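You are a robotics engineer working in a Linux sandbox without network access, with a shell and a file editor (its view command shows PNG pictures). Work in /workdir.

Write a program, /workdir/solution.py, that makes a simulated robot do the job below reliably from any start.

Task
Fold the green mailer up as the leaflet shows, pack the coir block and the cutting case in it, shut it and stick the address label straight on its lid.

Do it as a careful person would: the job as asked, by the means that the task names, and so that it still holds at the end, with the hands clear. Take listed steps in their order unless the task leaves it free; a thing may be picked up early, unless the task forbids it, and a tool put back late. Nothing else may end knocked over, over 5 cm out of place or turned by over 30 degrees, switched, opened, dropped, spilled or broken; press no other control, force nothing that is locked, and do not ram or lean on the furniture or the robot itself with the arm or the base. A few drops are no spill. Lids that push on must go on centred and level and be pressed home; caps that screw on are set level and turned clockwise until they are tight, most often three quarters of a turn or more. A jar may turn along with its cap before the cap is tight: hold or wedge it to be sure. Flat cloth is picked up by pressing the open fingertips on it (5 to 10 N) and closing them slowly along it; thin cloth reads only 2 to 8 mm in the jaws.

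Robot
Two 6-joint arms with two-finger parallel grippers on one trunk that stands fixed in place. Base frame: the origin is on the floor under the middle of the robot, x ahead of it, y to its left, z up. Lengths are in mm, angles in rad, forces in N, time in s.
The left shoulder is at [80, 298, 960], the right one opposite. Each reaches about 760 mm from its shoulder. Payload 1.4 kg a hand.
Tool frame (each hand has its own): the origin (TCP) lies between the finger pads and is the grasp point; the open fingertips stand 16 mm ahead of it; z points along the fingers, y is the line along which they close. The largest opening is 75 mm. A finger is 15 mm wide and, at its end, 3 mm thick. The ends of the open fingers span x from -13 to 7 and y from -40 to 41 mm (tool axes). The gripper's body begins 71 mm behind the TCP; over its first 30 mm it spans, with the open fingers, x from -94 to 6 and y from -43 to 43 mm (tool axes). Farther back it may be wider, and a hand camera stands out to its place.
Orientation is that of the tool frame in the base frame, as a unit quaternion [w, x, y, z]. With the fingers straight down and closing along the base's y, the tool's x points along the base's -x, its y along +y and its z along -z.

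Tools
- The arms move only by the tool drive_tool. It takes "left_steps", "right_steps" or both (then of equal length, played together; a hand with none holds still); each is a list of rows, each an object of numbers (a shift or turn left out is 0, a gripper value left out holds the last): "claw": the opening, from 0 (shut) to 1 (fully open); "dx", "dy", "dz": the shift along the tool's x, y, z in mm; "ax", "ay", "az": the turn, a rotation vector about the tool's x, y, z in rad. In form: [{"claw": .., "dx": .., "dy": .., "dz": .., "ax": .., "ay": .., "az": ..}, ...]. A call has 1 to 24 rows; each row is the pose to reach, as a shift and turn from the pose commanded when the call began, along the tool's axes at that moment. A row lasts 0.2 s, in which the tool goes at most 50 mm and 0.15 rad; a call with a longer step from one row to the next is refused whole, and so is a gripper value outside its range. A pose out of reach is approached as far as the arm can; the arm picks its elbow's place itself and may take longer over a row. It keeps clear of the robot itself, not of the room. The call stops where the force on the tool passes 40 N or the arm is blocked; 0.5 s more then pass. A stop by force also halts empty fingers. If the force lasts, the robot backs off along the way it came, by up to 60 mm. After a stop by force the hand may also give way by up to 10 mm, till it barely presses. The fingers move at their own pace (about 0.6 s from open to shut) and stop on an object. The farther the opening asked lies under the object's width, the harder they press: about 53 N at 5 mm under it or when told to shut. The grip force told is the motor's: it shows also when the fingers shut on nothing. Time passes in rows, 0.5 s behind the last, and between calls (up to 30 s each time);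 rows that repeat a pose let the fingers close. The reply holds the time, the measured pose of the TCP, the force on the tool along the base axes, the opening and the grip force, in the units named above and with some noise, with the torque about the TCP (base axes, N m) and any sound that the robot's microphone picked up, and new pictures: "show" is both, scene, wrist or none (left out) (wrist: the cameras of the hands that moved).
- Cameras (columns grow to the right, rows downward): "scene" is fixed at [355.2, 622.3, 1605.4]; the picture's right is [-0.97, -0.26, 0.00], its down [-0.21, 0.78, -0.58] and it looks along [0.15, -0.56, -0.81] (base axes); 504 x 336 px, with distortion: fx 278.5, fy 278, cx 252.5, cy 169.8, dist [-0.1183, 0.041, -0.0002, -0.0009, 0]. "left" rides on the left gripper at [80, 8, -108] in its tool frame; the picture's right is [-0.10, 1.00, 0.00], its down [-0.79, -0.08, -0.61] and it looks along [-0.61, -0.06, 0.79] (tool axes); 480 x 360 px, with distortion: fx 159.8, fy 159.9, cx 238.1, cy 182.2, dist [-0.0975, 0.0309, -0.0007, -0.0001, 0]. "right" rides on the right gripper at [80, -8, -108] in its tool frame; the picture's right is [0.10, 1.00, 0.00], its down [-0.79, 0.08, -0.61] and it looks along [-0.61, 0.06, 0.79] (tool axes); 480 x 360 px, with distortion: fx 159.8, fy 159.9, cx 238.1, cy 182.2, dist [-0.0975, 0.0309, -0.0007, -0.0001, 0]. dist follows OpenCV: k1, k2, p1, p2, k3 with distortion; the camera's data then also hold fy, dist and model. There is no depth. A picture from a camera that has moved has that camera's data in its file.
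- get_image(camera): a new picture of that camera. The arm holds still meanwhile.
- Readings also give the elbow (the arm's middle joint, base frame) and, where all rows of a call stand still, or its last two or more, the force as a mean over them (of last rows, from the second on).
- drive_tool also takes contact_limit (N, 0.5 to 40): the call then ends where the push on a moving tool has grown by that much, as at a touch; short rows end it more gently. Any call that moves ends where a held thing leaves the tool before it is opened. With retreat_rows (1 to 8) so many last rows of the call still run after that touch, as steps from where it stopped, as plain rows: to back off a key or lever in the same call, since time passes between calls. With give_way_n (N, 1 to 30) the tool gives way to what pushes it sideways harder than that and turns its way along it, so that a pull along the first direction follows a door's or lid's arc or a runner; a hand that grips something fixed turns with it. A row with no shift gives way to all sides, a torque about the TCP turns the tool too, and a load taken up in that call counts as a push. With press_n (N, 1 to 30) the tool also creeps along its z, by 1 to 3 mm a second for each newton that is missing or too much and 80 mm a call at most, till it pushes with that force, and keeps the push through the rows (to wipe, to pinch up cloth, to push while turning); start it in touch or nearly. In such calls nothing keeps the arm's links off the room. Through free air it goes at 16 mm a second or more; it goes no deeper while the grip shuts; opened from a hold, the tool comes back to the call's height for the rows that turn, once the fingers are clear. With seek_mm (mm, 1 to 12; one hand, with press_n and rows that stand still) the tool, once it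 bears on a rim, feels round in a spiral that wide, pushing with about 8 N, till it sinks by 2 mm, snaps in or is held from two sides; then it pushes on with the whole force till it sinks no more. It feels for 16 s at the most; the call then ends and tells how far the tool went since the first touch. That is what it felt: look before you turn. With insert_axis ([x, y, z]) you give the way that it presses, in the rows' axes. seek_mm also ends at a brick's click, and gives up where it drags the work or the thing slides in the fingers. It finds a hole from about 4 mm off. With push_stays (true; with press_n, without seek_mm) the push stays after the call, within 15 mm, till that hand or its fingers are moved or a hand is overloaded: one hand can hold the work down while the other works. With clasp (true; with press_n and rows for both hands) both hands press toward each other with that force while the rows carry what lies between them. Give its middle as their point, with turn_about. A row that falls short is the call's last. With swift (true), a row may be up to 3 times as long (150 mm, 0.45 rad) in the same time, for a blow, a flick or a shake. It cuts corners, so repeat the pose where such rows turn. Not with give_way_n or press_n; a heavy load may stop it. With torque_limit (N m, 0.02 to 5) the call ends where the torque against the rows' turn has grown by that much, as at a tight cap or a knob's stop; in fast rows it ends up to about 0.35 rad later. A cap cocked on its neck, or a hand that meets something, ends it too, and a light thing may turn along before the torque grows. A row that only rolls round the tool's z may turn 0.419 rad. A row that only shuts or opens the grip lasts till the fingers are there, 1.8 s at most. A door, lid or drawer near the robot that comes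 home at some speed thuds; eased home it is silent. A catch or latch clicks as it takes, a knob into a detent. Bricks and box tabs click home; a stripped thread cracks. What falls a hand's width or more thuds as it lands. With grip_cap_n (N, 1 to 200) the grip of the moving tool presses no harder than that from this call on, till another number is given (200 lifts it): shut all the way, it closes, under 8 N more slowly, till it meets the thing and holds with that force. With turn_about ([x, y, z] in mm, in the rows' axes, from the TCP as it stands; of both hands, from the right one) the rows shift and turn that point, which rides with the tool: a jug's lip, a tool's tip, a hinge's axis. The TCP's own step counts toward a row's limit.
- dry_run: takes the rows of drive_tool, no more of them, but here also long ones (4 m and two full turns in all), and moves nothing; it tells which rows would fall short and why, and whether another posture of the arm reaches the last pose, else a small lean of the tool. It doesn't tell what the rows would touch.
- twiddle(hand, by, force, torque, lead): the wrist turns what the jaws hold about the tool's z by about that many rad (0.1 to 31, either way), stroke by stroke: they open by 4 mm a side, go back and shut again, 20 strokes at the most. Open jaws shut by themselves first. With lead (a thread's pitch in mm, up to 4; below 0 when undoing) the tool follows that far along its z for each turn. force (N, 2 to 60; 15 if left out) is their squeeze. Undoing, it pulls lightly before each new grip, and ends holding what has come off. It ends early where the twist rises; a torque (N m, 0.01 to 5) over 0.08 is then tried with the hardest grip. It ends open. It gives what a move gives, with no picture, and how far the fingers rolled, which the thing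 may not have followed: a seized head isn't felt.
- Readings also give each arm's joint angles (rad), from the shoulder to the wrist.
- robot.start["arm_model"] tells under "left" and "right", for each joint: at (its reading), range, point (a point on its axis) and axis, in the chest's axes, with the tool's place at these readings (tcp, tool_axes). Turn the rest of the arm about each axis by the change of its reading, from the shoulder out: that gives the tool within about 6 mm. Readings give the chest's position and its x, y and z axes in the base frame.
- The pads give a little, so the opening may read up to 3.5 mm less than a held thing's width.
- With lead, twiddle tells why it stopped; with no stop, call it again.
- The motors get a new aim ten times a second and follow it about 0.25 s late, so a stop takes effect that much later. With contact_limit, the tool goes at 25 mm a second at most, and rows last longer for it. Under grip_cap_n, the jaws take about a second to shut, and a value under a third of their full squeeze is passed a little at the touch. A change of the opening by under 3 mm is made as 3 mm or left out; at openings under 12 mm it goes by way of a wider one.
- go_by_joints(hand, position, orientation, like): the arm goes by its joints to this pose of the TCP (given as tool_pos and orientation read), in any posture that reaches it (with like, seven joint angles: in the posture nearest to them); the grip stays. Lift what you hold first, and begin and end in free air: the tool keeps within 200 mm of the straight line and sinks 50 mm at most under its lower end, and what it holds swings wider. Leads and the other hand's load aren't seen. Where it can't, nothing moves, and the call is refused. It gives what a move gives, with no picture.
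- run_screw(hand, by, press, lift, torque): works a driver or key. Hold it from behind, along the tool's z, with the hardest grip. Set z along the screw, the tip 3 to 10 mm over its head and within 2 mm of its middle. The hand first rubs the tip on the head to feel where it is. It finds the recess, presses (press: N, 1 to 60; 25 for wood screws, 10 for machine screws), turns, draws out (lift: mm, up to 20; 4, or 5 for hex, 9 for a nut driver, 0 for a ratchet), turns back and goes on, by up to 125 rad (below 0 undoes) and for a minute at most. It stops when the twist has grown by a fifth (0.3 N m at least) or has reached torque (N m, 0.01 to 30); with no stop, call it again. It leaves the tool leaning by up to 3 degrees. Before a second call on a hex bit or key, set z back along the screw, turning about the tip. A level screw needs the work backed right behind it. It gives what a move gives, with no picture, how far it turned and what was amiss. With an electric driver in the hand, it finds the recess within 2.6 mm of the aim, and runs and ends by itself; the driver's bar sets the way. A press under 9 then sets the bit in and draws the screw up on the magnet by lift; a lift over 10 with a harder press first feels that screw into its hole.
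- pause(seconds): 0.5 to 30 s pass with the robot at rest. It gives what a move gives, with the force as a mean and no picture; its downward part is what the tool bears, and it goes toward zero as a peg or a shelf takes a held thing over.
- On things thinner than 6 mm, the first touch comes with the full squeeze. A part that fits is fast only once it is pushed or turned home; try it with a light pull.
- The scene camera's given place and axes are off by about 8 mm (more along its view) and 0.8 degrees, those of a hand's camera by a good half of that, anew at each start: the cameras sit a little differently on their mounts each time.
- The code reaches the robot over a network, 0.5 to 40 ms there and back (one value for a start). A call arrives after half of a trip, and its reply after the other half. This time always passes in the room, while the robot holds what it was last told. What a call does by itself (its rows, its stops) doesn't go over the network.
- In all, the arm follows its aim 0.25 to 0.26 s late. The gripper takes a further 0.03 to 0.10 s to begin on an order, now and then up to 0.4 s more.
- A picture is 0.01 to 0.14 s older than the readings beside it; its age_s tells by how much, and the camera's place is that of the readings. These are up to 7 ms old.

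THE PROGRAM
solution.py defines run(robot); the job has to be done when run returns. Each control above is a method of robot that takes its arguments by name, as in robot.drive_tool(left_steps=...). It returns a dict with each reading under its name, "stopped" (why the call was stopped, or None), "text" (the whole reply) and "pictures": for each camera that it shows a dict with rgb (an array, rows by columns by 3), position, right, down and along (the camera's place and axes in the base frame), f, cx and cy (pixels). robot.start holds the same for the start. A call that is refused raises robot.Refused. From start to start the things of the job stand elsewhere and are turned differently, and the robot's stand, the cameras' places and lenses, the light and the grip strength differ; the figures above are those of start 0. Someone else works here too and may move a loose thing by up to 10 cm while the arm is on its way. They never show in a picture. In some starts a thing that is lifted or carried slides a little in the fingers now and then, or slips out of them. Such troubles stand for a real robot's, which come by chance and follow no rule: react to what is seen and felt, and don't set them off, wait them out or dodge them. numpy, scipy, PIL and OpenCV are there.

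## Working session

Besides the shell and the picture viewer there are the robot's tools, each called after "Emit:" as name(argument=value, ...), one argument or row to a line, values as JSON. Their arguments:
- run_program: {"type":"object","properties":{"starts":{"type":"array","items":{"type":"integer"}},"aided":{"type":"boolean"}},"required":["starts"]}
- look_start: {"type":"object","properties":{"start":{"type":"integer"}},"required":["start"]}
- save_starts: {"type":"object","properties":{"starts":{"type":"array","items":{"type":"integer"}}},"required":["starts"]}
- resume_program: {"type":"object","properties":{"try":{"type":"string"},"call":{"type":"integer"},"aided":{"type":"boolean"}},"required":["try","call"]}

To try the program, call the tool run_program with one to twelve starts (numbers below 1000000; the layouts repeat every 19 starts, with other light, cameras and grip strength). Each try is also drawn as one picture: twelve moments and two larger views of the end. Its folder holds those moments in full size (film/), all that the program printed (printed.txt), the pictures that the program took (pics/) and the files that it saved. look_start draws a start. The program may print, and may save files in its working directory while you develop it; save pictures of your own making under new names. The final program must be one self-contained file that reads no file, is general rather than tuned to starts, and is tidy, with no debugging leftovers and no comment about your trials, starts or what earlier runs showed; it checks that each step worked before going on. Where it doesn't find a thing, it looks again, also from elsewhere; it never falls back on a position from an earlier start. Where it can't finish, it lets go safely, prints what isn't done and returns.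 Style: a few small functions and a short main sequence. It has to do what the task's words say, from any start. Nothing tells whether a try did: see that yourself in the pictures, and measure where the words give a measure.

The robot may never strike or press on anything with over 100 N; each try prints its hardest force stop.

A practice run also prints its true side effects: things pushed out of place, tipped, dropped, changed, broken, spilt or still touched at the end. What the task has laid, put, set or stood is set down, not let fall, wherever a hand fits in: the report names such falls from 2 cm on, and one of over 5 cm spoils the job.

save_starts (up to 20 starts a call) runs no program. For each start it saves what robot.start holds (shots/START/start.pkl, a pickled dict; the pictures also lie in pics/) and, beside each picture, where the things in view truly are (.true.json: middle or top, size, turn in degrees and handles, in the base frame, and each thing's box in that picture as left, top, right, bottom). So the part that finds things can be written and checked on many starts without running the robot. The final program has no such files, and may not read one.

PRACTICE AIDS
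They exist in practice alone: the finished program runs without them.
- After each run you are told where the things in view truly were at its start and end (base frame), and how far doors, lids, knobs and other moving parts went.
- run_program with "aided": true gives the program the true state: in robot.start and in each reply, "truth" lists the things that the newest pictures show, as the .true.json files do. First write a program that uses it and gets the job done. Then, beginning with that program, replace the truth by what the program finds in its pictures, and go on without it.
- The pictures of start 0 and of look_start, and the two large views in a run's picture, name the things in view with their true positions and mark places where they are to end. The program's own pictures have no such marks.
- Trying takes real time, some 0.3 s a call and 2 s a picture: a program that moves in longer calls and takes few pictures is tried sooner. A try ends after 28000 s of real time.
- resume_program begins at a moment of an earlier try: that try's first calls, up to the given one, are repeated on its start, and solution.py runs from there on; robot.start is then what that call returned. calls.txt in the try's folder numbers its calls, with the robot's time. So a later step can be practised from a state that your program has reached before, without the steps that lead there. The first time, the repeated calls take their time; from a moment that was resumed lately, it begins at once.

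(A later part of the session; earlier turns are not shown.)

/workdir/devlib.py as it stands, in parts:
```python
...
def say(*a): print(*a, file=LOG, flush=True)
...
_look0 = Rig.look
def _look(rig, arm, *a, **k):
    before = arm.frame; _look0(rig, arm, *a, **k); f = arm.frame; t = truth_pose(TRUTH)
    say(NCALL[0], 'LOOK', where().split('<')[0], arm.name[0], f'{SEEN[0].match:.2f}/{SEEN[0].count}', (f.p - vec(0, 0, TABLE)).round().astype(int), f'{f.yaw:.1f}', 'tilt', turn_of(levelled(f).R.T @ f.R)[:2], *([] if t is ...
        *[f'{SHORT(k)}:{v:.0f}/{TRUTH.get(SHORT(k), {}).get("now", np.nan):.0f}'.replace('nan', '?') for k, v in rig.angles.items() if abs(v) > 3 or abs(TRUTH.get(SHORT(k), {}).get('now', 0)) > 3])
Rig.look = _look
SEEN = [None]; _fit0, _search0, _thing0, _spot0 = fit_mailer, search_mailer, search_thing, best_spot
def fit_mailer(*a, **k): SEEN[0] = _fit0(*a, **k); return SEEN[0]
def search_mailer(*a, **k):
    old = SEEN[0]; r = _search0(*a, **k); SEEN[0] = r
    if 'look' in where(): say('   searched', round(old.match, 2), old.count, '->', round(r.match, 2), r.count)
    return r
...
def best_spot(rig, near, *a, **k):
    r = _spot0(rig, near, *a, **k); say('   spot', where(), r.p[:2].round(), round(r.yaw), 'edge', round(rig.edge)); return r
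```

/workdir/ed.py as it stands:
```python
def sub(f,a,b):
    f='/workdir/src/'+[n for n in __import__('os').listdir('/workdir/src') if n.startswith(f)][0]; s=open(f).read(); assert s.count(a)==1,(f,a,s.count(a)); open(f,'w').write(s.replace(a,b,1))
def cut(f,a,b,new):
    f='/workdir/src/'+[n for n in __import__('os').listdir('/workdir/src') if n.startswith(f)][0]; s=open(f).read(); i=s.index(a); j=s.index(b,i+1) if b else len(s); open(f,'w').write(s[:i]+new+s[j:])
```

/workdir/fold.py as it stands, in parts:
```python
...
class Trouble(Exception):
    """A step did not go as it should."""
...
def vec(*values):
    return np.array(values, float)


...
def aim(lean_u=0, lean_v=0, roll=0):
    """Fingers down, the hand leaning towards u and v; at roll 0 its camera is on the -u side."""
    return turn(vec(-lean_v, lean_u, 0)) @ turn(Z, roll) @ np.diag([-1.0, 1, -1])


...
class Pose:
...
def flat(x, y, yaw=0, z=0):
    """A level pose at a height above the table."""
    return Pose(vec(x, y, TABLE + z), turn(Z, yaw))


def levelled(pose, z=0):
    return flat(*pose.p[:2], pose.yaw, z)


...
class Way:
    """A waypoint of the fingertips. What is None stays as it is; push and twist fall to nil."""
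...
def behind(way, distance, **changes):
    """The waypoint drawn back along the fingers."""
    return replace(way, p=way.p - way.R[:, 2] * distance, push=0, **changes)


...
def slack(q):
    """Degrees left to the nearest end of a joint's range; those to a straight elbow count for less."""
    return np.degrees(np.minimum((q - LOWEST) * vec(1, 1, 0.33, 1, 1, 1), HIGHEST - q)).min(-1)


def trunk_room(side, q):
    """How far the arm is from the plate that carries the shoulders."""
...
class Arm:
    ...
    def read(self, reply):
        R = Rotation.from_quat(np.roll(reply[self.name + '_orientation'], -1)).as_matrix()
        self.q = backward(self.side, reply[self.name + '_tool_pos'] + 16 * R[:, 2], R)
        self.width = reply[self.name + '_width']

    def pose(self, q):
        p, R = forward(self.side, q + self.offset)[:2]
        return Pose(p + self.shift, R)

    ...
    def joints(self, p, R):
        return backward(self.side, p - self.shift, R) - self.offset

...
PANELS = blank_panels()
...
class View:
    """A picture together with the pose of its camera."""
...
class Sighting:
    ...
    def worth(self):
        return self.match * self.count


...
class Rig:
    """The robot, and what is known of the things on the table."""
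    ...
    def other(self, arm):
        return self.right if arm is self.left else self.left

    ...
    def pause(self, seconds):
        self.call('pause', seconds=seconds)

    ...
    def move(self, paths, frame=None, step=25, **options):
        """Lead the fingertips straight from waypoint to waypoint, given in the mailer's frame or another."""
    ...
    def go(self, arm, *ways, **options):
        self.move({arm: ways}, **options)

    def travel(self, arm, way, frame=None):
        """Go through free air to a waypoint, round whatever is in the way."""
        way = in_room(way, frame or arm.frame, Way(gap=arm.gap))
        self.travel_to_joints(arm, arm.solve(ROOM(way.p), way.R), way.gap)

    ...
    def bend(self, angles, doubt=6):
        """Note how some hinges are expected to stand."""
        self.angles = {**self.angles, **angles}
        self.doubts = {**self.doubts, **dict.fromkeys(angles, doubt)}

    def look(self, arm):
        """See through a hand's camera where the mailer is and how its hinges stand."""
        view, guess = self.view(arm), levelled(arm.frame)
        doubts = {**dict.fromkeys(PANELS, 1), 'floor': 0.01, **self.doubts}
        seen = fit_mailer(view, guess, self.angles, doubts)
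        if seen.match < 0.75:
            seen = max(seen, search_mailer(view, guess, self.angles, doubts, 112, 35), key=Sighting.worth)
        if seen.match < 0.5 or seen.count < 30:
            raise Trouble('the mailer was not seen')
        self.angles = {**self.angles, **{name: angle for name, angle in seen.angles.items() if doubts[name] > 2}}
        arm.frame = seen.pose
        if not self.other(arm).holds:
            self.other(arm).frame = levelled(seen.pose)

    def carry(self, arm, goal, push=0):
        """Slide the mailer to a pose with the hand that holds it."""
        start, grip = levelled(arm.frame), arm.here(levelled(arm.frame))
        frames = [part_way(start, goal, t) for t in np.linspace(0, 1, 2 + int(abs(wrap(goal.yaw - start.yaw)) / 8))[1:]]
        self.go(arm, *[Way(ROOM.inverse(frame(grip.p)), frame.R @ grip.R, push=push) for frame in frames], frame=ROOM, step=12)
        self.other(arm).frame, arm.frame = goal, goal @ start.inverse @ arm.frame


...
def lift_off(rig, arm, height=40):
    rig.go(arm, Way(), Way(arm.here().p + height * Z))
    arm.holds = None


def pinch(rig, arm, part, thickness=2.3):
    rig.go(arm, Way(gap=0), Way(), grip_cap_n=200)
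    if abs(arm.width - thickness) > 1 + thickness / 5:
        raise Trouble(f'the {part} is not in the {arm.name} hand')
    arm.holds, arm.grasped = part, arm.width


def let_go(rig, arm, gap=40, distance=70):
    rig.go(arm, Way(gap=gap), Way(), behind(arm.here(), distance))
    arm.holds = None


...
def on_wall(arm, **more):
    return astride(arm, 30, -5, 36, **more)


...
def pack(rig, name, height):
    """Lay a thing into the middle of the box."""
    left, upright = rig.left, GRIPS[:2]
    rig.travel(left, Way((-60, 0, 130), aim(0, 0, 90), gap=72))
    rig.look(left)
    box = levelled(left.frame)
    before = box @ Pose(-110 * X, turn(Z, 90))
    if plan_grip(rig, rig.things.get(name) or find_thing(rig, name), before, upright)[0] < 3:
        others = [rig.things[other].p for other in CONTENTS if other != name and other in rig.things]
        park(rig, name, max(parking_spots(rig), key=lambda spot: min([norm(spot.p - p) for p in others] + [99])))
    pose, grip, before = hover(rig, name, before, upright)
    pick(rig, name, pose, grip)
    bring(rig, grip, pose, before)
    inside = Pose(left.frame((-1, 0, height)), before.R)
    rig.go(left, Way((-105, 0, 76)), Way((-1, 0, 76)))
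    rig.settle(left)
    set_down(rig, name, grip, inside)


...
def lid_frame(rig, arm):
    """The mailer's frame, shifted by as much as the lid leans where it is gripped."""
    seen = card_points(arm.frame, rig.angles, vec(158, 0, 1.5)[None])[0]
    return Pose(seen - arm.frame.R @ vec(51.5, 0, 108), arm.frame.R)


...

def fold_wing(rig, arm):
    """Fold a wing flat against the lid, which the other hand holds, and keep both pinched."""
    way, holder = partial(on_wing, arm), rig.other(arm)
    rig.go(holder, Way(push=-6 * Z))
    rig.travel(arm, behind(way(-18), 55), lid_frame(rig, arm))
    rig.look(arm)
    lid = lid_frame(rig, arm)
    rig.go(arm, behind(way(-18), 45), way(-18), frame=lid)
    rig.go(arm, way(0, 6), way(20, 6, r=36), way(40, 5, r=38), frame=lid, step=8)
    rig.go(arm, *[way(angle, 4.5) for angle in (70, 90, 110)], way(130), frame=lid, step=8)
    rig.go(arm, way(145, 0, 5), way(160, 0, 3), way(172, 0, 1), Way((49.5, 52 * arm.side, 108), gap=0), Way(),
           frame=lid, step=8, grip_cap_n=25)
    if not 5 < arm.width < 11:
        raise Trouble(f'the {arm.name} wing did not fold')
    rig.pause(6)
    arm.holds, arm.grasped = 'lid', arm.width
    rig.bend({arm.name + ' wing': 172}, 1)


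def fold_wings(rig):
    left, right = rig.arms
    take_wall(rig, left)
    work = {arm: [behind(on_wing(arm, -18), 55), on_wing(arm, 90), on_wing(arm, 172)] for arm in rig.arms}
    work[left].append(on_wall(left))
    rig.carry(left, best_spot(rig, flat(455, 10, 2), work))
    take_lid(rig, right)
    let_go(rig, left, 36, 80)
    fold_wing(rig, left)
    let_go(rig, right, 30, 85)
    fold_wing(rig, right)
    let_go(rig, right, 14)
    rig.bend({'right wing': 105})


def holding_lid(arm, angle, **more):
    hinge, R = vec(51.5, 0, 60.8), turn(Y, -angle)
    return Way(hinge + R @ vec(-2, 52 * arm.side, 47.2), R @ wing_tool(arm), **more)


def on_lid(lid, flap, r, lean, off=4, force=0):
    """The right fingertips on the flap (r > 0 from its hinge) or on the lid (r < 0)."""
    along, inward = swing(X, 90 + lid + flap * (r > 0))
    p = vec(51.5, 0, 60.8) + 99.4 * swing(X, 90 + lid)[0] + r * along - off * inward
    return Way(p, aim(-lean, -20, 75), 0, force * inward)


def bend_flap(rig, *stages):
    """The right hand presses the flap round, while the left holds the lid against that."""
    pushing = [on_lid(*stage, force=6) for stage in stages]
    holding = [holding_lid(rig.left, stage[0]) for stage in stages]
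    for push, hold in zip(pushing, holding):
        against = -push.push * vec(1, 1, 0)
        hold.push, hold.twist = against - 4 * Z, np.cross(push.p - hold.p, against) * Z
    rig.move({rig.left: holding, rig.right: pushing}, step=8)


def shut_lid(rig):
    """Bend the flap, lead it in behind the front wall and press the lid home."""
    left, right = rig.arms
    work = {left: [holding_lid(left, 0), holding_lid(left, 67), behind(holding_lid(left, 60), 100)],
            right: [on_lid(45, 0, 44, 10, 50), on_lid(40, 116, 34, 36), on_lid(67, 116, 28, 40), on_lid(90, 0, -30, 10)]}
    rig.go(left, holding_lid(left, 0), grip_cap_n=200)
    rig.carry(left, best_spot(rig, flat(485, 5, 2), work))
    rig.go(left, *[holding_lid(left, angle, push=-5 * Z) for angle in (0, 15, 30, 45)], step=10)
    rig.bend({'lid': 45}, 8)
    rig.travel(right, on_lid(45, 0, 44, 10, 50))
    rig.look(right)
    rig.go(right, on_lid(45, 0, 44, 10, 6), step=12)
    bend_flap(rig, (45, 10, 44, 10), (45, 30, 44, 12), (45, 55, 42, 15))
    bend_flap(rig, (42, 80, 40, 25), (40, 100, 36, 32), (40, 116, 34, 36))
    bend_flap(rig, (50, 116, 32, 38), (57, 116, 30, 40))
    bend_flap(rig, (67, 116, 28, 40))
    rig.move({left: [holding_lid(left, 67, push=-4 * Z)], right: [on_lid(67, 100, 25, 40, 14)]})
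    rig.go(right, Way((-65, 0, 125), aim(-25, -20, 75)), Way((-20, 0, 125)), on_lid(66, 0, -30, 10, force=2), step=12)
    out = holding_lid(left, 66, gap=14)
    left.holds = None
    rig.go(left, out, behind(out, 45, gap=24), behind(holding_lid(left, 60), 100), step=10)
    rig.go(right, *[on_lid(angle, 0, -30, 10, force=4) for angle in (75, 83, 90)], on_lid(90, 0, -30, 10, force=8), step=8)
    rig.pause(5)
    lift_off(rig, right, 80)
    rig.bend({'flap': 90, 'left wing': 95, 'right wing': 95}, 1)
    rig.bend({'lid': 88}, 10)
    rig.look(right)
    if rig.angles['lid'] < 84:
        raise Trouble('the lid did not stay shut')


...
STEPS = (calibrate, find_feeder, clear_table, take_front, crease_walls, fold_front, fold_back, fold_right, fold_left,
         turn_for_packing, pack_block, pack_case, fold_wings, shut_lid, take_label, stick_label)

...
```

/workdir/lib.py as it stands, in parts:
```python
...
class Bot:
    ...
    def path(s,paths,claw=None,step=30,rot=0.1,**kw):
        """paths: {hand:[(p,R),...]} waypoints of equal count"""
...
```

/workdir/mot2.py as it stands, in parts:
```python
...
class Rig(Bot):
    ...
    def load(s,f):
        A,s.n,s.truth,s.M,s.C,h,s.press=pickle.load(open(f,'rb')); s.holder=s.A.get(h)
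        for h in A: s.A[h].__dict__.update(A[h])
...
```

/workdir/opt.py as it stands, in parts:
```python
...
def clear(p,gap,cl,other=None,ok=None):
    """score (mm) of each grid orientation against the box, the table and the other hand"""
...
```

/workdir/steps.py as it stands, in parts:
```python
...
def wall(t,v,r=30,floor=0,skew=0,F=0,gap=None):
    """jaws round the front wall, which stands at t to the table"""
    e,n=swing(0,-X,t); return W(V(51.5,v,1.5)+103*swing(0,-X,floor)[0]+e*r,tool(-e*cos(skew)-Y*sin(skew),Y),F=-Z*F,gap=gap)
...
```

View /workdir/tmp/c.png

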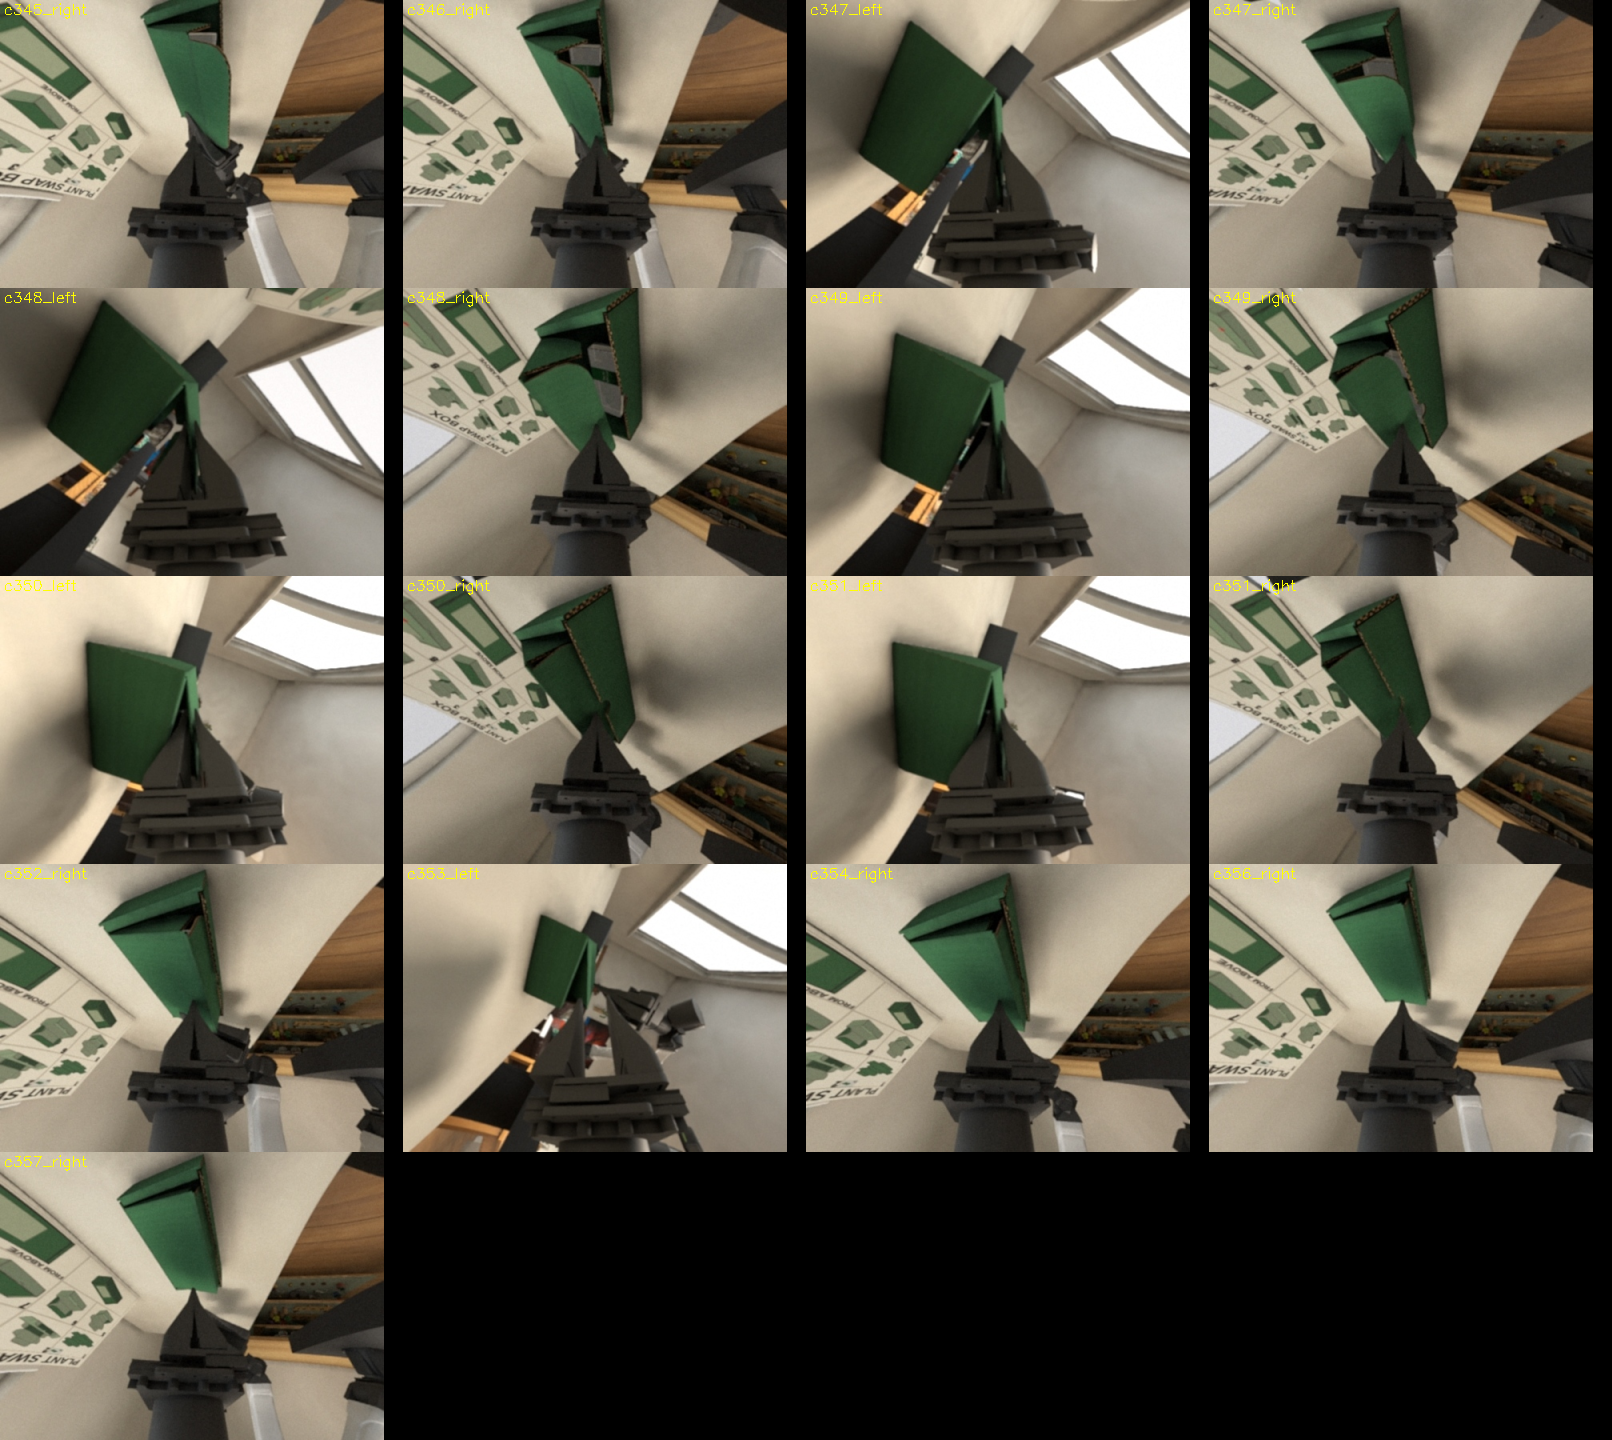

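```bash
cd /workdir && cat > tmp/inbox.py <<'E'
import pickle,numpy as np,sys,glob
for r in sys.argv[1:]:
  D=pickle.load(open(glob.glob(f'/workdir/runs/{r}*/data.pkl')[0],'rb'))
  for s in D['shots']:
    T=s[5]
    if s[4] is None: continue
    p,R=s[4][1],s[4][2]; yaw=np.degrees(np.arctan2(R[1,0],R[0,0]))
    o=[(k,((np.array(T[k]['centre'])-p)@R).round(1).tolist(),round((T[k]['yaw']-yaw)%180-90)) for k in T if k in('coir block','cutting case') and np.linalg.norm(T[k]['centre']-p)<90]
    if o: print(r,s[0],p[:2].round(),round(yaw),o)
E
python3 tmp/inbox.py 077 078; ./ll 064 | grep -o "Llid wing:[0-9]*" | uniq -c; ./ll 062 | grep -i "coir\|case" | head -5
```

```text
077 294 [428. 165.] -102 [('coir block', [1.2, -4.5, 11.0], 1)]
077 311 [426. 159.] -102 [('cutting case', [3.0, -1.8, 28.0], -1)]
077 316 [414. -34.] -7 [('cutting case', [3.5, -0.4, 30.0], -1)]
077 324 [413. -18.] -9 [('cutting case', [3.2, -1.0, 28.0], 0)]
077 334 [386. -23.] 2 [('coir block', [-0.7, -3.6, 11.0], 1), ('cutting case', [4.4, 0.2, 28.0], 0)]
077 346 [295. -15.] 88 [('coir block', [2.2, -9.8, 11.0], 3), ('cutting case', [11.7, 26.6, 28.0], 0)]
078 311 [426. 159.] -102 [('cutting case', [3.0, -1.8, 28.0], -1)]
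078 317 [465.   9.] 1 [('coir block', [-7.7, -0.9, 12.0], -4), ('cutting case', [-8.6, 6.1, 29.0], -11)]
078 325 [465.  10.] 0 [('cutting case', [-9.8, 6.0, 28.0], -11)]
078 334 [460.   9.] 2 [('cutting case', [-9.5, 6.5, 28.0], -10)]
078 345 [479.   1.] -1 [('cutting case', [-9.8, 4.8, 29.0], -10)]
078 357 [486.   8.] 6 [('cutting case', [-9.2, 9.8, 40.0], -12)]
      7 Llid wing:172
      4 Llid wing:103
```

```bash
cd /workdir
python3 - <<'E'
from ed import *
cut('8p','def fold_wing(','def fold_wings','''def fold_wing(rig, arm, gap):
    """Fold a wing against the lid, which the other hand holds, and squeeze both together to a gap."""
    way, holder = partial(on_wing, arm), rig.other(arm)
    rig.go(holder, Way(push=-6 * Z))
    rig.travel(arm, behind(way(-18), 55), lid_frame(rig, arm))
    rig.look(arm)
    lid = lid_frame(rig, arm)
    rig.go(arm, behind(way(-18), 45), way(-18), frame=lid)
    rig.go(arm, way(0, 6), way(20, 6, r=36), way(40, 5, r=38), frame=lid, step=8)
    rig.go(arm, *[way(angle, 4.5) for angle in (70, 90, 110)], way(130), frame=lid, step=8)
    rig.go(arm, way(145, 0, 5), way(158, 0, 3), Way((52 - max(gap, 5) / 2, 52 * arm.side, 108), gap=gap), Way(),
           frame=lid, step=8, grip_cap_n=25)
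    rig.pause(6)


''')
sub('8p','''    fold_wing(rig, left)
    let_go(rig, right, 30, 85)
    fold_wing(rig, right)
    let_go(rig, right, 14)
    rig.bend({'right wing': 105})
''','''    fold_wing(rig, left, 0)
    pinch(rig, left, 'lid', 7)
    rig.bend({'left wing': 172}, 1)
    let_go(rig, right, 30, 85)
    fold_wing(rig, right, 16)
    let_go(rig, right, 20)
    rig.bend({'right wing': 96})
''')
sub('8p',"    rig.go(left, holding_lid(left, 0), grip_cap_n=200)\n","    rig.go(left, holding_lid(left, 0))\n")
sub('8p',"inside = Pose(left.frame((-1, 0, height)), before.R)","inside = Pose(left.frame((-2, -6, height)), before.R)")
sub('8p',"Way((-105, 0, 76)), Way((-1, 0, 76))","Way((-105, 0, 76)), Way((-2, -6, 76))")
sub('8p',"""on_lid(66, 0, -30, 10, force=2), step=12)
    out = holding_lid(left, 66, gap=14)
""","""on_lid(63, 0, -30, 10, force=1.5), step=12)
    out = holding_lid(left, 63, gap=14)
    rig.go(left, replace(out, gap=0), step=4)
""")
E
./build "dict(resume='077_start1/pack_block', show=('shut_lid','bend_flap','take_label','stick_label'), quiet=('travel','survey','rest','stroke','park','settle','pick','bring','set_down'))"
```

```text
(no output)
```

Emit:
resume_program(
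  try="077_start1",
  call=274,
  aided=true,
)

```text
start 1: the program ran to its end; ended at 837 s after 123 calls; force stops 0; side effects: none; picture: runs/079_start1/film.png
truly, at the start (base frame, mm): green mailer middle [459.0, 185.0, 736.0], turned -107.0 degrees; coir block middle [328.0, 377.0, 743.0], turned 101.0 degrees; green mailer inside top [463.0, 184.0, 738.0], turned -107.0 degrees; cutting case middle [597.0, 492.0, 743.0], turned -92.0 degrees; address label middle [519.0, -181.0, 810.0], turned -115.0 degrees; green mailer right front ear middle [350.0, 98.0, 736.0], turned to -0.0 degrees (shut 90.0, open 0.0); green mailer right inner wall middle [404.0, 3.0, 736.0], turned to -0.0 degrees (shut 90.0, open 0.0); green mailer right wall top middle [413.0, 33.0, 736.0], turned to -0.0 degrees (shut 90.0, open 0.0); green mailer right outer wall middle [423.0, 65.0, 736.0], turned to -0.0 degrees (shut 90.0, open 0.0); green mailer front wall middle [382.0, 208.0, 736.0], turned to 0.0 degrees (shut 90.0, open 0.0); green mailer left front ear middle [417.0, 318.0, 736.0], turned to -0.0 degrees (shut 90.0, open 0.0); green mailer right back ear middle [502.0, 52.0, 736.0], turned to 0.0 degrees (shut 90.0, open 0.0); green mailer left outer wall middle [496.0, 305.0, 736.0], turned to -0.0 degrees (shut 90.0, open 0.0); green mailer left wall top middle [505.0, 336.0, 736.0], turned to -0.0 degrees (shut 90.0, open 0.0); green mailer left inner wall middle [515.0, 367.0, 736.0], turned to -0.0 degrees (shut 90.0, open 0.0); green mailer back wall middle [537.0, 161.0, 736.0], turned to -0.0 degrees (shut 90.0, open 0.0)
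truly, at the end (base frame, mm): green mailer middle [492.0, -5.0, 736.0], turned -64.0 degrees; cutting case middle [483.0, -13.0, 763.0], turned 104.0 degrees; address label middle [519.0, -181.0, 810.0], turned -115.0 degrees; label feeder middle [563.0, -201.0, 772.0], turned -115.0 degrees; green mailer left lid wing middle [455.0, 65.0, 808.0], turned to 103.1 degrees (shut 90.0, open 0.0); green mailer left outer wall middle [450.0, 81.0, 766.0], turned to 89.6 degrees (shut 90.0, open 0.0); green mailer left inner wall middle [453.0, 75.0, 767.0], turned to 94.1 degrees (shut 90.0, open 0.0); green mailer tuck flap middle [442.0, -29.0, 850.0], turned to 45.9 degrees (shut 90.0, open 0.0); green mailer right lid wing middle [526.0, -80.0, 808.0], turned to 95.5 degrees (shut 90.0, open 0.0); green mailer right wall top middle [533.0, -88.0, 796.0], turned to 88.3 degrees (shut 90.0, open 0.0); green mailer right outer wall middle [534.0, -91.0, 766.0], turned to 89.5 degrees (shut 90.0, open 0.0); green mailer front wall middle [446.0, -27.0, 766.0], turned to 90.7 degrees (shut 90.0, open 0.0)
truly, parts that move: green mailer right front ear turns from 90 (shut) to 0 (open) degrees: -0 at the start, -0 to 89.7 on the way, 89.5 at the end; green mailer right inner wall turns from 90 (shut) to 0 (open) degrees: -0 at the start, -0 to 91.2 on the way, 90.9 at the end; green mailer right wall top turns from 90 (shut) to 0 (open) degrees: -0 at the start, -0 to 89.6 on the way, 88.3 at the end; green mailer right outer wall turns from 90 (shut) to 0 (open) degrees: -0 at the start, -0 to 90.2 on the way, 89.5 at the end; green mailer front wall turns from 90 (shut) to 0 (open) degrees: 0 at the start, 0 to 91.1 on the way, 90.7 at the end; green mailer left front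 ear turns from 90 (shut) to 0 (open) degrees: -0 at the start, -14 to 154 on the way, 89.5 at the end; green mailer right back ear turns from 90 (shut) to 0 (open) degrees: 0 at the start, 0 to 0 on the way, 0 at the end; green mailer left outer wall turns from 90 (shut) to 0 (open) degrees: -0 at the start, -0 to 90.4 on the way, 89.6 at the end
```

```bash
cd /workdir && ./ll; python3 tmp/inbox.py 079
```

```text
===== pack_block call 274 181s
277 LOOK pack l 0.85/105 [427 169 0] -101.2 tilt [0.4 -0.9] err [-1.7 -3.2] 0.4 back:89/? front:89/89
279 THING coir block [369. 508.] 91 0.81 err [-4.4 5. ] 0.3
287 pack l [-2 -6 76] d [3 1 2] w 49.8 
===== pack_case call 292 210s
294 LOOK pack l 0.80/90 [424 159 0] -101.6 tilt [-0.2 -0.2] err [-3.6 -7.2] 0.5 back:89/89 front:89/89 lid:1/-3 flap:-3/-1
296 THING cutting case [474. 504.] 90 0.74 err [-4.4 5. ] 1.0
304 pack l [-2 -6 76] d [1 0 2] w 47.8 
===== fold_wings call 309 239s
311 LOOK take_wall l 0.91/129 [427 164 3] -101.5 tilt [-0.2 1.2] err [0.5 2.3] 0.6 back:89/89 front:89/89 lid:-1/-3
312 take_wall l [-5 92 30] d [2 0 -1] 
313 pinch l [-5 92 30] d [2 0 -1] w 8.8 
 spot fold_wings<run [467. 10.] 2 edge 285
315 carry l [54 44 31] d [0 -1 0] w 8.8 
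 searched 0.69 148 -> 0.71 151
317 LOOK take_lid r 0.71/151 [464 14 -2] 0.4 tilt [0.8 -0.8] err [-0.9 4.8] -0.1 back:89/89 front:89/90 lid:-4/-3 Linner:90/95
318 take_lid r [56 -60 108] d [-3 1 -2] 
319 pinch r [56 -60 108] d [-3 1 -4] w 2.0 
320 take_lid r [52 -60 108] d [1 2 -4] w 2.0 
321 let_go l [-52 92 95] d [0 -1 0] 
322 fold_wing r [52 -60 108] d [-1 1 -5] w 2.0 
325 LOOK fold_wing l 0.79/128 [464 7 1] 0.3 tilt [-0.3 0.2] err [0.7 -2.2] 0.8 back:89/90 front:89/90 lid:3/1 Ltop:90/85
326 fold_wing l [72 115 108] d [-2 -2 -4] 
327 fold_wing l [44 116 108] d [-7 -6 -4] 
328 fold_wing l [42 65 108] d [-6 0 -2] 
329 fold_wing l [49 52 108] d [-5 -1 -4] w 7.0 
331 pinch l [49 52 108] d [-5 -1 -4] w 7.0 
332 let_go r [52 -127 160] d [0 -3 -3] 
333 fold_wing l [49 52 108] d [-3 -1 -6] w 6.8 
 searched 0.63 104 -> 0.65 107
335 LOOK fold_wing r 0.65/107 [455 17 -3] 0.7 tilt [0.7 -0.6] err [-4.3 10.4] -1.0 back:89/90 front:89/90 lid:-4/-2 flap:-4/-1 Ltop:90/85 Lwing:172/172
336 fold_wing r [77 -115 108] d [2 0 1] 
337 fold_wing r [50 -116 108] d [-24 10 -8] 
338 fold_wing r [47 -65 108] d [-3 0 -2] 
339 fold_wing r [49 -52 108] d [4 -6 -2] 
341 let_go r [49 -107 151] d [1 -2 0] 
===== shut_lid call 341 375s
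342 shut_lid l [50 52 108] d [-5 -4 -4] w 6.8 | Lwing:172 Rwing:96 Linner:94 @[457 1] 0.6
 spot shut_lid<run [485. 5.] -2 edge 285
343 carry l [73 48 108] d [-5 -3 -4] w 6.8 | Lwing:172 Rwing:96 Linner:94 @[478 0] -1.1
344 shut_lid l [17 52 93] d [-4 -2 -3] w 6.8 | Lwing:172 lid:43 Linner:94 Rwing:96 @[479 1] -1.1 tilt 1
346 LOOK shut_lid r 0.78/73 [480 3 1] -0.2 tilt [-0.4 -0.6] err [1. 2.3] 0.9 back:89/91 front:89/90 lid:45/43 flap:-3/0 Ltop:90/85 Lwing:172/172 Rwing:96/96
347 shut_lid r [-46 0 166] d [1 1 0] | Lwing:172 lid:43 Linner:94 Rwing:96 @[479 1] -1.1 tilt 1
348 bend_flap l [17 52 93] d [-5 -4 -5] w 6.8 
348 bend_flap r [-61 0 128] d [-1 -2 -4] | Lwing:172 flap:52 Linner:94 lid:46 Rwing:96 @[479 1] -1.7
349 bend_flap l [20 52 96] d [-3 1 -4] w 6.5 
349 bend_flap r [-30 0 108] d [1 -3 2] | Lwing:172 flap:99 lid:40 Linner:94 Rwing:96 @[487 6] 2.9
350 bend_flap l [11 52 85] d [-3 -1 -3] w 6.5 
350 bend_flap r [-39 0 86] d [5 -1 6] | Lwing:172 flap:104 Linner:94 lid:56 Rwing:96 @[487 6] 4.0
351 bend_flap l [7 52 77] d [-3 0 4] w 7.2 
351 bend_flap r [-43 0 71] d [3 4 10] | Lwing:172 flap:101 Linner:94 lid:60 Rwing:96 @[488 6] 4.6 tilt 2
352 shut_lid l [7 52 77] d [0 1 5] w 7.0 
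352 shut_lid r [-59 0 78] d [-3 -1 -1] | Lwing:172 flap:97 Linner:94 front:86 lid:62 Rwing:96 @[487 6] 4.0 tilt 3
353 shut_lid r [-9 0 96] d [-1 1 8] | Lwing:172 lid:63 flap:94 Linner:94 back:88 Rwing:96 front:84 @[487 6] 4.0 tilt 3
354 shut_lid l [9 52 80] d [-1 1 0] w 6.5 | Lwing:172 lid:61 flap:55 Linner:94 Rwing:96 @[487 6] 4.6
355 shut_lid l [-20 146 100] d [0 0 0] | lid:60 flap:55 Lwing:103 Rwing:96 Linner:94 @[486 7] 4.6
356 shut_lid r [-18 0 65] d [-8 -1 0] | lid:86 flap:40 Rwing:96 Lwing:103 Linner:94 @[482 5] 3.4
358 lift_off r [-18 0 145] d [-2 0 -3] | flap:43 lid:52 Lwing:103 Linner:94 Rwing:96 @[481 5] 3.4
 searched 0.6 77 -> 0.63 78
359 LOOK shut_lid r 0.63/78 [482 8 0] 4.4 tilt [-0. -1.8] err [0.4 3.4] 0.9 back:89/91 front:89/91 lid:87/52 flap:90/43 Ltop:90/85 Lwing:95/103 Rwing:95/96
===== take_label call 359 431s
361 THING label [518. -186.] -30 0.63 err [-1. -5.] -5.0
365 THING label [524. -185.] -20 0.26 err [5.2 -3.6] 5.4
366 take_label r [-5 -225 75] d [-6 9 8] | Linner:94 Lwing:103 Rwing:96 lid:86 flap:45 @[497 -5] 9.2
367 take_label r [-5 -225 75] d [-4 8 8] | Linner:94 Lwing:103 Rwing:96 lid:86 flap:46 @[499 -4] 10.4
368 take_label r [15 -211 144] d [0 2 -2] | Lwing:103 Linner:94 Rwing:96 flap:50 lid:52 @[514 -5] 17.5
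===== stick_label call 368 457s
370 stick_label r [-20 -41 93] d [-1 2 1] | flap:53 lid:65 Lwing:103 Linner:94 Rwing:96 @[518 -4] 17.5
 searched 0.19 15 -> 0.66 44
374 LOOK stick_label l 0.66/44 [513 -4 18] 13.2 tilt [-10.2 -3.6] err [-5. -0.3] -4.4 back:89/91 front:89/91 lid:77/66 flap:90/53 Ltop:90/85 Lwing:95/103 Rwing:95/96
375 THING label on green [468. -29.] 51 -0.45
376 stick_label r [-20 -41 66] d [1 0 2] | flap:53 lid:80 Rwing:96 Lwing:103 Linner:94 @[523 -3] 18.1
377 dab l [15 0 62] d [-5 3 -10] | flap:51 lid:86 Lwing:103 Linner:94 Rwing:96 @[523 -3] 18.1
378 stick_label r [-20 -41 68] d [0 -2 -4] | flap:51 lid:86 Lwing:103 Linner:94 Rwing:96 @[523 -3] 18.1
379 stick_label r [-67 -28 119] d [0 0 -3] | lid:86 Lwing:103 flap:50 Linner:94 Rwing:96 @[523 -3] 18.1
382 lift_off l [15 0 82] d [1 0 -1] | lid:60 flap:48 Lwing:103 Linner:94 Rwing:96 @[522 -3] 18.1
383 dab l [-5 0 62] d [-1 2 -9] | lid:86 flap:48 Lwing:103 Linner:94 Rwing:96 @[515 -4] 21.2
384 lift_off l [-5 0 82] d [3 0 -3] | lid:64 flap:48 Lwing:103 Linner:94 Rwing:96 @[513 -4] 21.7
385 dab l [-25 0 62] d [-1 2 -8] | lid:86 flap:47 Lwing:103 Linner:94 Rwing:96 @[503 -5] 25.5
386 lift_off l [-25 0 82] d [3 0 0] | lid:65 flap:47 Lwing:103 Linner:94 Rwing:96 @[499 -6] 27.3
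387 dab l [-25 -40 62] d [-5 5 -13] | lid:86 flap:46 Rwing:96 Lwing:103 Linner:94 @[499 -10] 27.3
388 lift_off l [-25 -40 82] d [2 1 -2] | lid:64 flap:46 Rwing:96 Lwing:103 Linner:94 @[496 -12] 26.1
389 dab l [-25 38 62] d [-2 -5 -3] | Lwing:103 lid:86 Linner:94 flap:46 Rwing:96 @[493 -5] 25.5
390 lift_off l [-25 38 82] d [3 -4 0] | Lwing:103 lid:65 Linner:94 flap:46 Rwing:96 @[492 -5] 26.1
391 dab l [25 38 62] d [-3 2 -5] | lid:54 Lwing:103 Linner:94 flap:46 Rwing:96 @[492 -5] 26.1
392 lift_off l [25 38 82] d [-4 4 -7] | lid:53 Lwing:103 Linner:94 flap:46 Rwing:96 @[492 -5] 26.1
393 dab l [25 -40 62] d [-5 3 -12] | lid:71 Rwing:96 flap:46 Linner:94 @[492 -5] 26.1
394 lift_off l [25 -40 142] d [1 1 -1] | lid:53 flap:46 Rwing:96 Linner:94 @[492 -5] 26.1
395 THING label on green [470. 42.] -24 -0.33
end 397 523s
079 294 [428. 166.] -102 [('coir block', [1.6, -9.8, 11.0], 0)]
079 311 [427. 162.] -102 [('cutting case', [3.3, -8.1, 28.0], 0)]
079 317 [464.   9.] 1 [('coir block', [-5.6, -7.0, 12.0], -5), ('cutting case', [-10.5, 1.0, 29.0], -11)]
079 325 [463.  10.] -1 [('coir block', [-6.1, -6.7, 11.0], -4), ('cutting case', [-11.2, 1.3, 28.0], -11)]
079 335 [460.   7.] 2 [('cutting case', [-10.7, 1.7, 28.0], -12)]
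079 346 [479.   1.] -1 [('cutting case', [-10.8, 0.7, 30.0], -12)]
079 359 [481.   5.] 3 [('cutting case', [-11.2, 0.1, 28.0], -11)]
079 361 [481.   5.] 3 [('cutting case', [-11.1, 0.1, 28.0], -11)]
079 365 [482.   5.] 3 [('cutting case', [-10.9, -0.1, 28.0], -11)]
079 374 [518.  -4.] 18 [('cutting case', [-13.3, -1.5, 28.0], -13)]
079 375 [518.  -4.] 18 [('cutting case', [-13.3, -1.5, 28.0], -13)]
079 395 [492.  -5.] 26 [('cutting case', [-11.6, -3.2, 28.0], -12)]
```

```bash
cd /workdir && cat > tmp/st.py <<'E'
import sys,pickle,os; sys.path.insert(0,'/workdir')
from fold import *
import fold
np.set_printoptions(precision=1,suppress=True,linewidth=200)
def unpack(x):
    if type(x) is tuple and len(x) == 3 and isinstance(x[0], str) and x[0] == 'Pose': return Pose(x[1], x[2])
    if isinstance(x, dict): return {k: unpack(v) for k, v in x.items()}
    if type(x) in (list, tuple): return type(x)(unpack(v) for v in x)
    return x
class F: pass
def load(f):
    r=F(); r.start=pickle.load(open('/workdir/shots/0/start.pkl','rb')); rig=Rig(r)
    state,n=pickle.load(open(f'/workdir/runs/{f}.pkl','rb'))
    for a,d in zip(rig.arms,state.pop('arms')): a.__dict__.update(unpack(d))
    rig.__dict__.update(unpack(state)); return rig
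def shots(run):
    import glob; d=glob.glob(f'/workdir/runs/{run}*')[-1]; out={}
    for n,name,q,drift,tp,T,cam,frame,angles,who,intr in unpack(pickle.load(open(d+'/data.pkl','rb')))['shots']:
        rgb=cv2.imread(f'{d}/c{n:03d}_{name}.jpg')[...,::-1]; out[n]=dict(view=View(dict(rgb=rgb,**intr),cam),true=tp,T=T,frame=frame,angles=angles,who=who,arm=name,rgb=rgb)
    return out
E
cat > tmp/w2.py <<'E'
from st import *
rig=load('079_start1/fold_wings'); L=rig.left
w=on_wall(L); L.wanted=L.sent=L.joints(L.frame(w.p),L.frame.R@w.R)
def play(plans,**k):
    for q,*_ in plans[L]: print(np.degrees(q), L.pose(q).p, round(slack(q),1), round(trunk_room(1,q)))
rig.play=play; rig.carry(L,flat(467,10,2))
E
cd tmp; python3 w2.py; sed -n 311,316p ../runs/079*/calls.txt
```

```text
[-10.2  57.3  54.   68.2  36.4  87.6] [517.6 146.5 765. ] 16.8 286
[-10.1  55.7  57.2  63.8  36.2  82.8] [519.8 147.1 765. ] 17.9 287
[-10.   54.   60.5  59.3  35.8  77.9] [521.  147.8 765. ] 19.0 287
[-10.1  52.4  63.7  54.9  35.3  73.1] [522.3 148.4 765. ] 20.0 287
[-10.2  50.8  67.   50.4  34.5  68.2] [522.6 148.9 765. ] 21.1 287
[-10.3  49.3  70.1  46.2  33.5  63.4] [523.  149.5 765. ] 22.1 286
[-10.5  47.7  73.3  41.9  32.3  58.6] [522.5 149.8 765. ] 23.2 285
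[-10.8  46.3  76.2  37.9  30.9  53.9] [522.  150.1 765. ] 24.2 284
[-11.2  44.9  79.2  34.   29.3  49.2] [520.7 150.  765. ] 25.1 280
[-11.6  43.7  81.9  30.4  27.5  44.6] [519.4 150.  765. ] 26.0 270
[-12.2  42.4  84.6  27.   25.6  40.1] [517.3 149.4 765. ] 26.9 259
[-12.8  41.3  87.1  23.8  23.4  35.6] [515.3 148.9 765. ] 27.7 249
[-13.5  40.1  89.5  20.8  21.1  31.2] [512.5 147.8 765. ] 28.5 238
[-14.3  39.1  91.7  18.2  18.6  26.8] [509.7 146.8 765. ] 29.3 228
[-15.3  38.2  93.8  15.8  16.   22.5] [506.4 145.  765. ] 30.0 217
[-16.3  37.3  95.6  13.8  13.2  18.2] [503.  143.3 765. ] 30.6 207
[-17.4  36.5  97.3  12.   10.3  13.8] [499.1 140.8 765. ] 31.1 197
[-18.6  35.8  98.7  10.6   7.3   9.6] [495.3 138.3 765. ] 31.6 188
[-20.   35.2 100.    9.5   4.2   5.2] [491.  135.1 765. ] 32.0 179
[-21.4  34.7 101.    8.9   1.    0.8] [486.8 131.8 765. ] 32.3 170
[-23.   34.3 101.7   8.6  -2.2  -3.6] [482.2 127.7 765. ] 32.6 162
[-24.5  34.  102.2   8.8  -5.5  -8.1] [477.6 123.6 765. ] 32.7 155
[-26.2  33.8 102.3   9.4  -8.8 -12.8] [472.9 118.6 765. ] 32.8 148
[-27.9  33.8 102.1  10.5 -12.  -17.5] [468.2 113.6 765. ] 32.7 141
[-29.7  34.  101.6  12.1 -15.3 -22.5] [463.4 107.7 765. ] 32.5 136
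[-31.5  34.2 100.7  14.1 -18.3 -27.6] [458.7 101.9 765. ] 32.2 131
311 658.7 s get_image
312 660.3 s drive_tool
313 661.9 s drive_tool
314 667.4 s drive_tool
315 668.4 s drive_tool
316 672.7 s drive_tool
```

```bash
cd /workdir
python3 - <<'E'
from ed import *
cut('4','    def look(self, arm):','        if seen.match < 0.5','''    def look(self, arm, *options):
        """See through a hand's camera where the mailer is and how its hinges stand; options are other likely angles."""
        view, guess = self.view(arm), levelled(arm.frame)
        doubts = {**dict.fromkeys(PANELS, 1), 'floor': 0.01, **self.doubts}
        fits = [fit_mailer(view, guess, {**self.angles, **option}, doubts) for option in ({}, *options)]
        seen = max(fits, key=Sighting.worth)
        if seen.match < 0.7:
            seen = max(seen, search_mailer(view, guess, seen.angles, doubts, 112, 35), key=Sighting.worth)
''')
sub('3',"return self.match * self.count","return self.match ** 2 * self.count")
cut('8p','def bend_flap',None,'''def bend_flap(rig, *stages):
    """The right hand presses the flap round, while the left holds the lid against that."""
    pushing = [on_lid(*stage, force=6 if stage[1] < 70 else 7.5 + rig.tries) for stage in stages]
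    holding = [holding_lid(rig.left, stage[0]) for stage in stages]
    for push, hold in zip(pushing, holding):
        against = -push.push * vec(1, 1, 0)
        hold.push, hold.twist = against - 4 * Z, np.cross(push.p - hold.p, against) * Z * 1.5
    rig.move({rig.left: holding, rig.right: pushing}, step=8)


def tuck_flap(rig):
    """Bend the flap and lead it in behind the front wall."""
    left, right = rig.arms
    work = {left: [holding_lid(left, 0), holding_lid(left, 67), behind(holding_lid(left, 60), 100)],
            right: [on_lid(45, 0, 44, 10, 50), on_lid(40, 116, 34, 36), on_lid(67, 116, 28, 40), on_lid(90, 0, -30, 10)]}
    rig.go(left, holding_lid(left, 0))
    rig.carry(left, best_spot(rig, flat(485, 5, 2), work))
    rig.go(left, *[holding_lid(left, angle, push=-5 * Z) for angle in (0, 15, 30, 45)], step=10)
    rig.bend({'lid': 45}, 8)
    rig.travel(right, on_lid(45, 0, 44, 10, 50))
    rig.look(right)
    rig.go(right, on_lid(45, 0, 44, 10, 6), step=12)
    bend_flap(rig, (45, 10, 44, 10), (45, 30, 44, 12), (45, 55, 43, 15))
    bend_flap(rig, (42, 80, 42, 25), (40, 102, 41, 32), (40, 122, 40, 36))
    bend_flap(rig, (50, 122, 39, 38), (57, 122, 37, 40))
    bend_flap(rig, (62, 120, 33, 40), (67, 116, 29, 40))
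    rig.move({left: [holding_lid(left, 67, push=-4 * Z)], right: [on_lid(67, 100, 25, 40, 14)]})
    rig.go(right, Way((-65, 0, 125), aim(-25, -20, 75)), Way((-20, 0, 125)), on_lid(64, 0, -30, 10, 18), step=12)
    rig.bend({'lid': 66, 'flap': 103})
    rig.look(right, {'lid': 62, 'flap': 55})
    if rig.angles['flap'] < 85:
        raise Trouble('the flap did not go in')


def shut_lid(rig):
    """Let the left wing spring out over the contents, then press the lid home."""
    left, right = rig.arms
    angle = 64 + np.clip(67 - rig.angles['lid'], -2, 3)
    rig.go(right, on_lid(64, 0, -30, 10, force=1.5), step=6)
    rig.go(left, holding_lid(left, angle), step=4)
    left.holds = None
    out = holding_lid(left, angle, gap=14)
    rig.go(left, out, behind(out, 45, gap=24), behind(holding_lid(left, 60), 100), step=10)
    rig.go(right, *[on_lid(angle, 0, -30, 10, force=4) for angle in (75, 83, 90)], on_lid(90, 0, -30, 10, force=8), step=8)
    rig.pause(5)
    lift_off(rig, right, 80)
    rig.bend({'left wing': 100}, 1)
    rig.bend({'lid': 88, 'flap': 90})
    rig.look(right, {'lid': 75, 'flap': 100}, {'lid': 52, 'flap': 50})
    if rig.angles['lid'] < 84:
        raise Trouble('the lid did not stay shut')


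''')
sub('8p','fold_wing(rig, right, 16)','fold_wing(rig, right, 18)')
sub('8p',"'right wing': 96","'right wing': 94")
sub('8p',"(-2, -6, height)","(-2, -8, height)")
sub('8p',"(-2, -6, 76)","(-2, -8, 76)")
sub('9','fold_wings, shut_lid','fold_wings, tuck_flap, shut_lid')
s=open('devlib.py').read()
s=s.replace("    before = arm.frame; _look0(rig, arm, *a, **k); f = arm.frame","    FITS.clear(); _look0(rig, arm, *a, **k); SEEN[0] = max(FITS, key=Sighting.worth); len(a) and say('   options', *[f'{x.match:.2f}/{x.count}' for x in FITS[:len(a) + 1]]); f = arm.frame")
s=s.replace("SEEN = [None];","SEEN = [None]; FITS = [];").replace("SEEN[0] = _fit0(*a, **k); return","SEEN[0] = _fit0(*a, **k); FITS.append(SEEN[0]); return")
open('devlib.py','w').write(s)
E
./build "dict(resume='079_start1/shut_lid', first='tuck_flap', show=('shut_lid','tuck_flap','bend_flap','take_label','stick_label'), quiet=('travel','survey','rest','stroke','park','settle','pick','bring','set_down'))"
```

```text
(no output)
```

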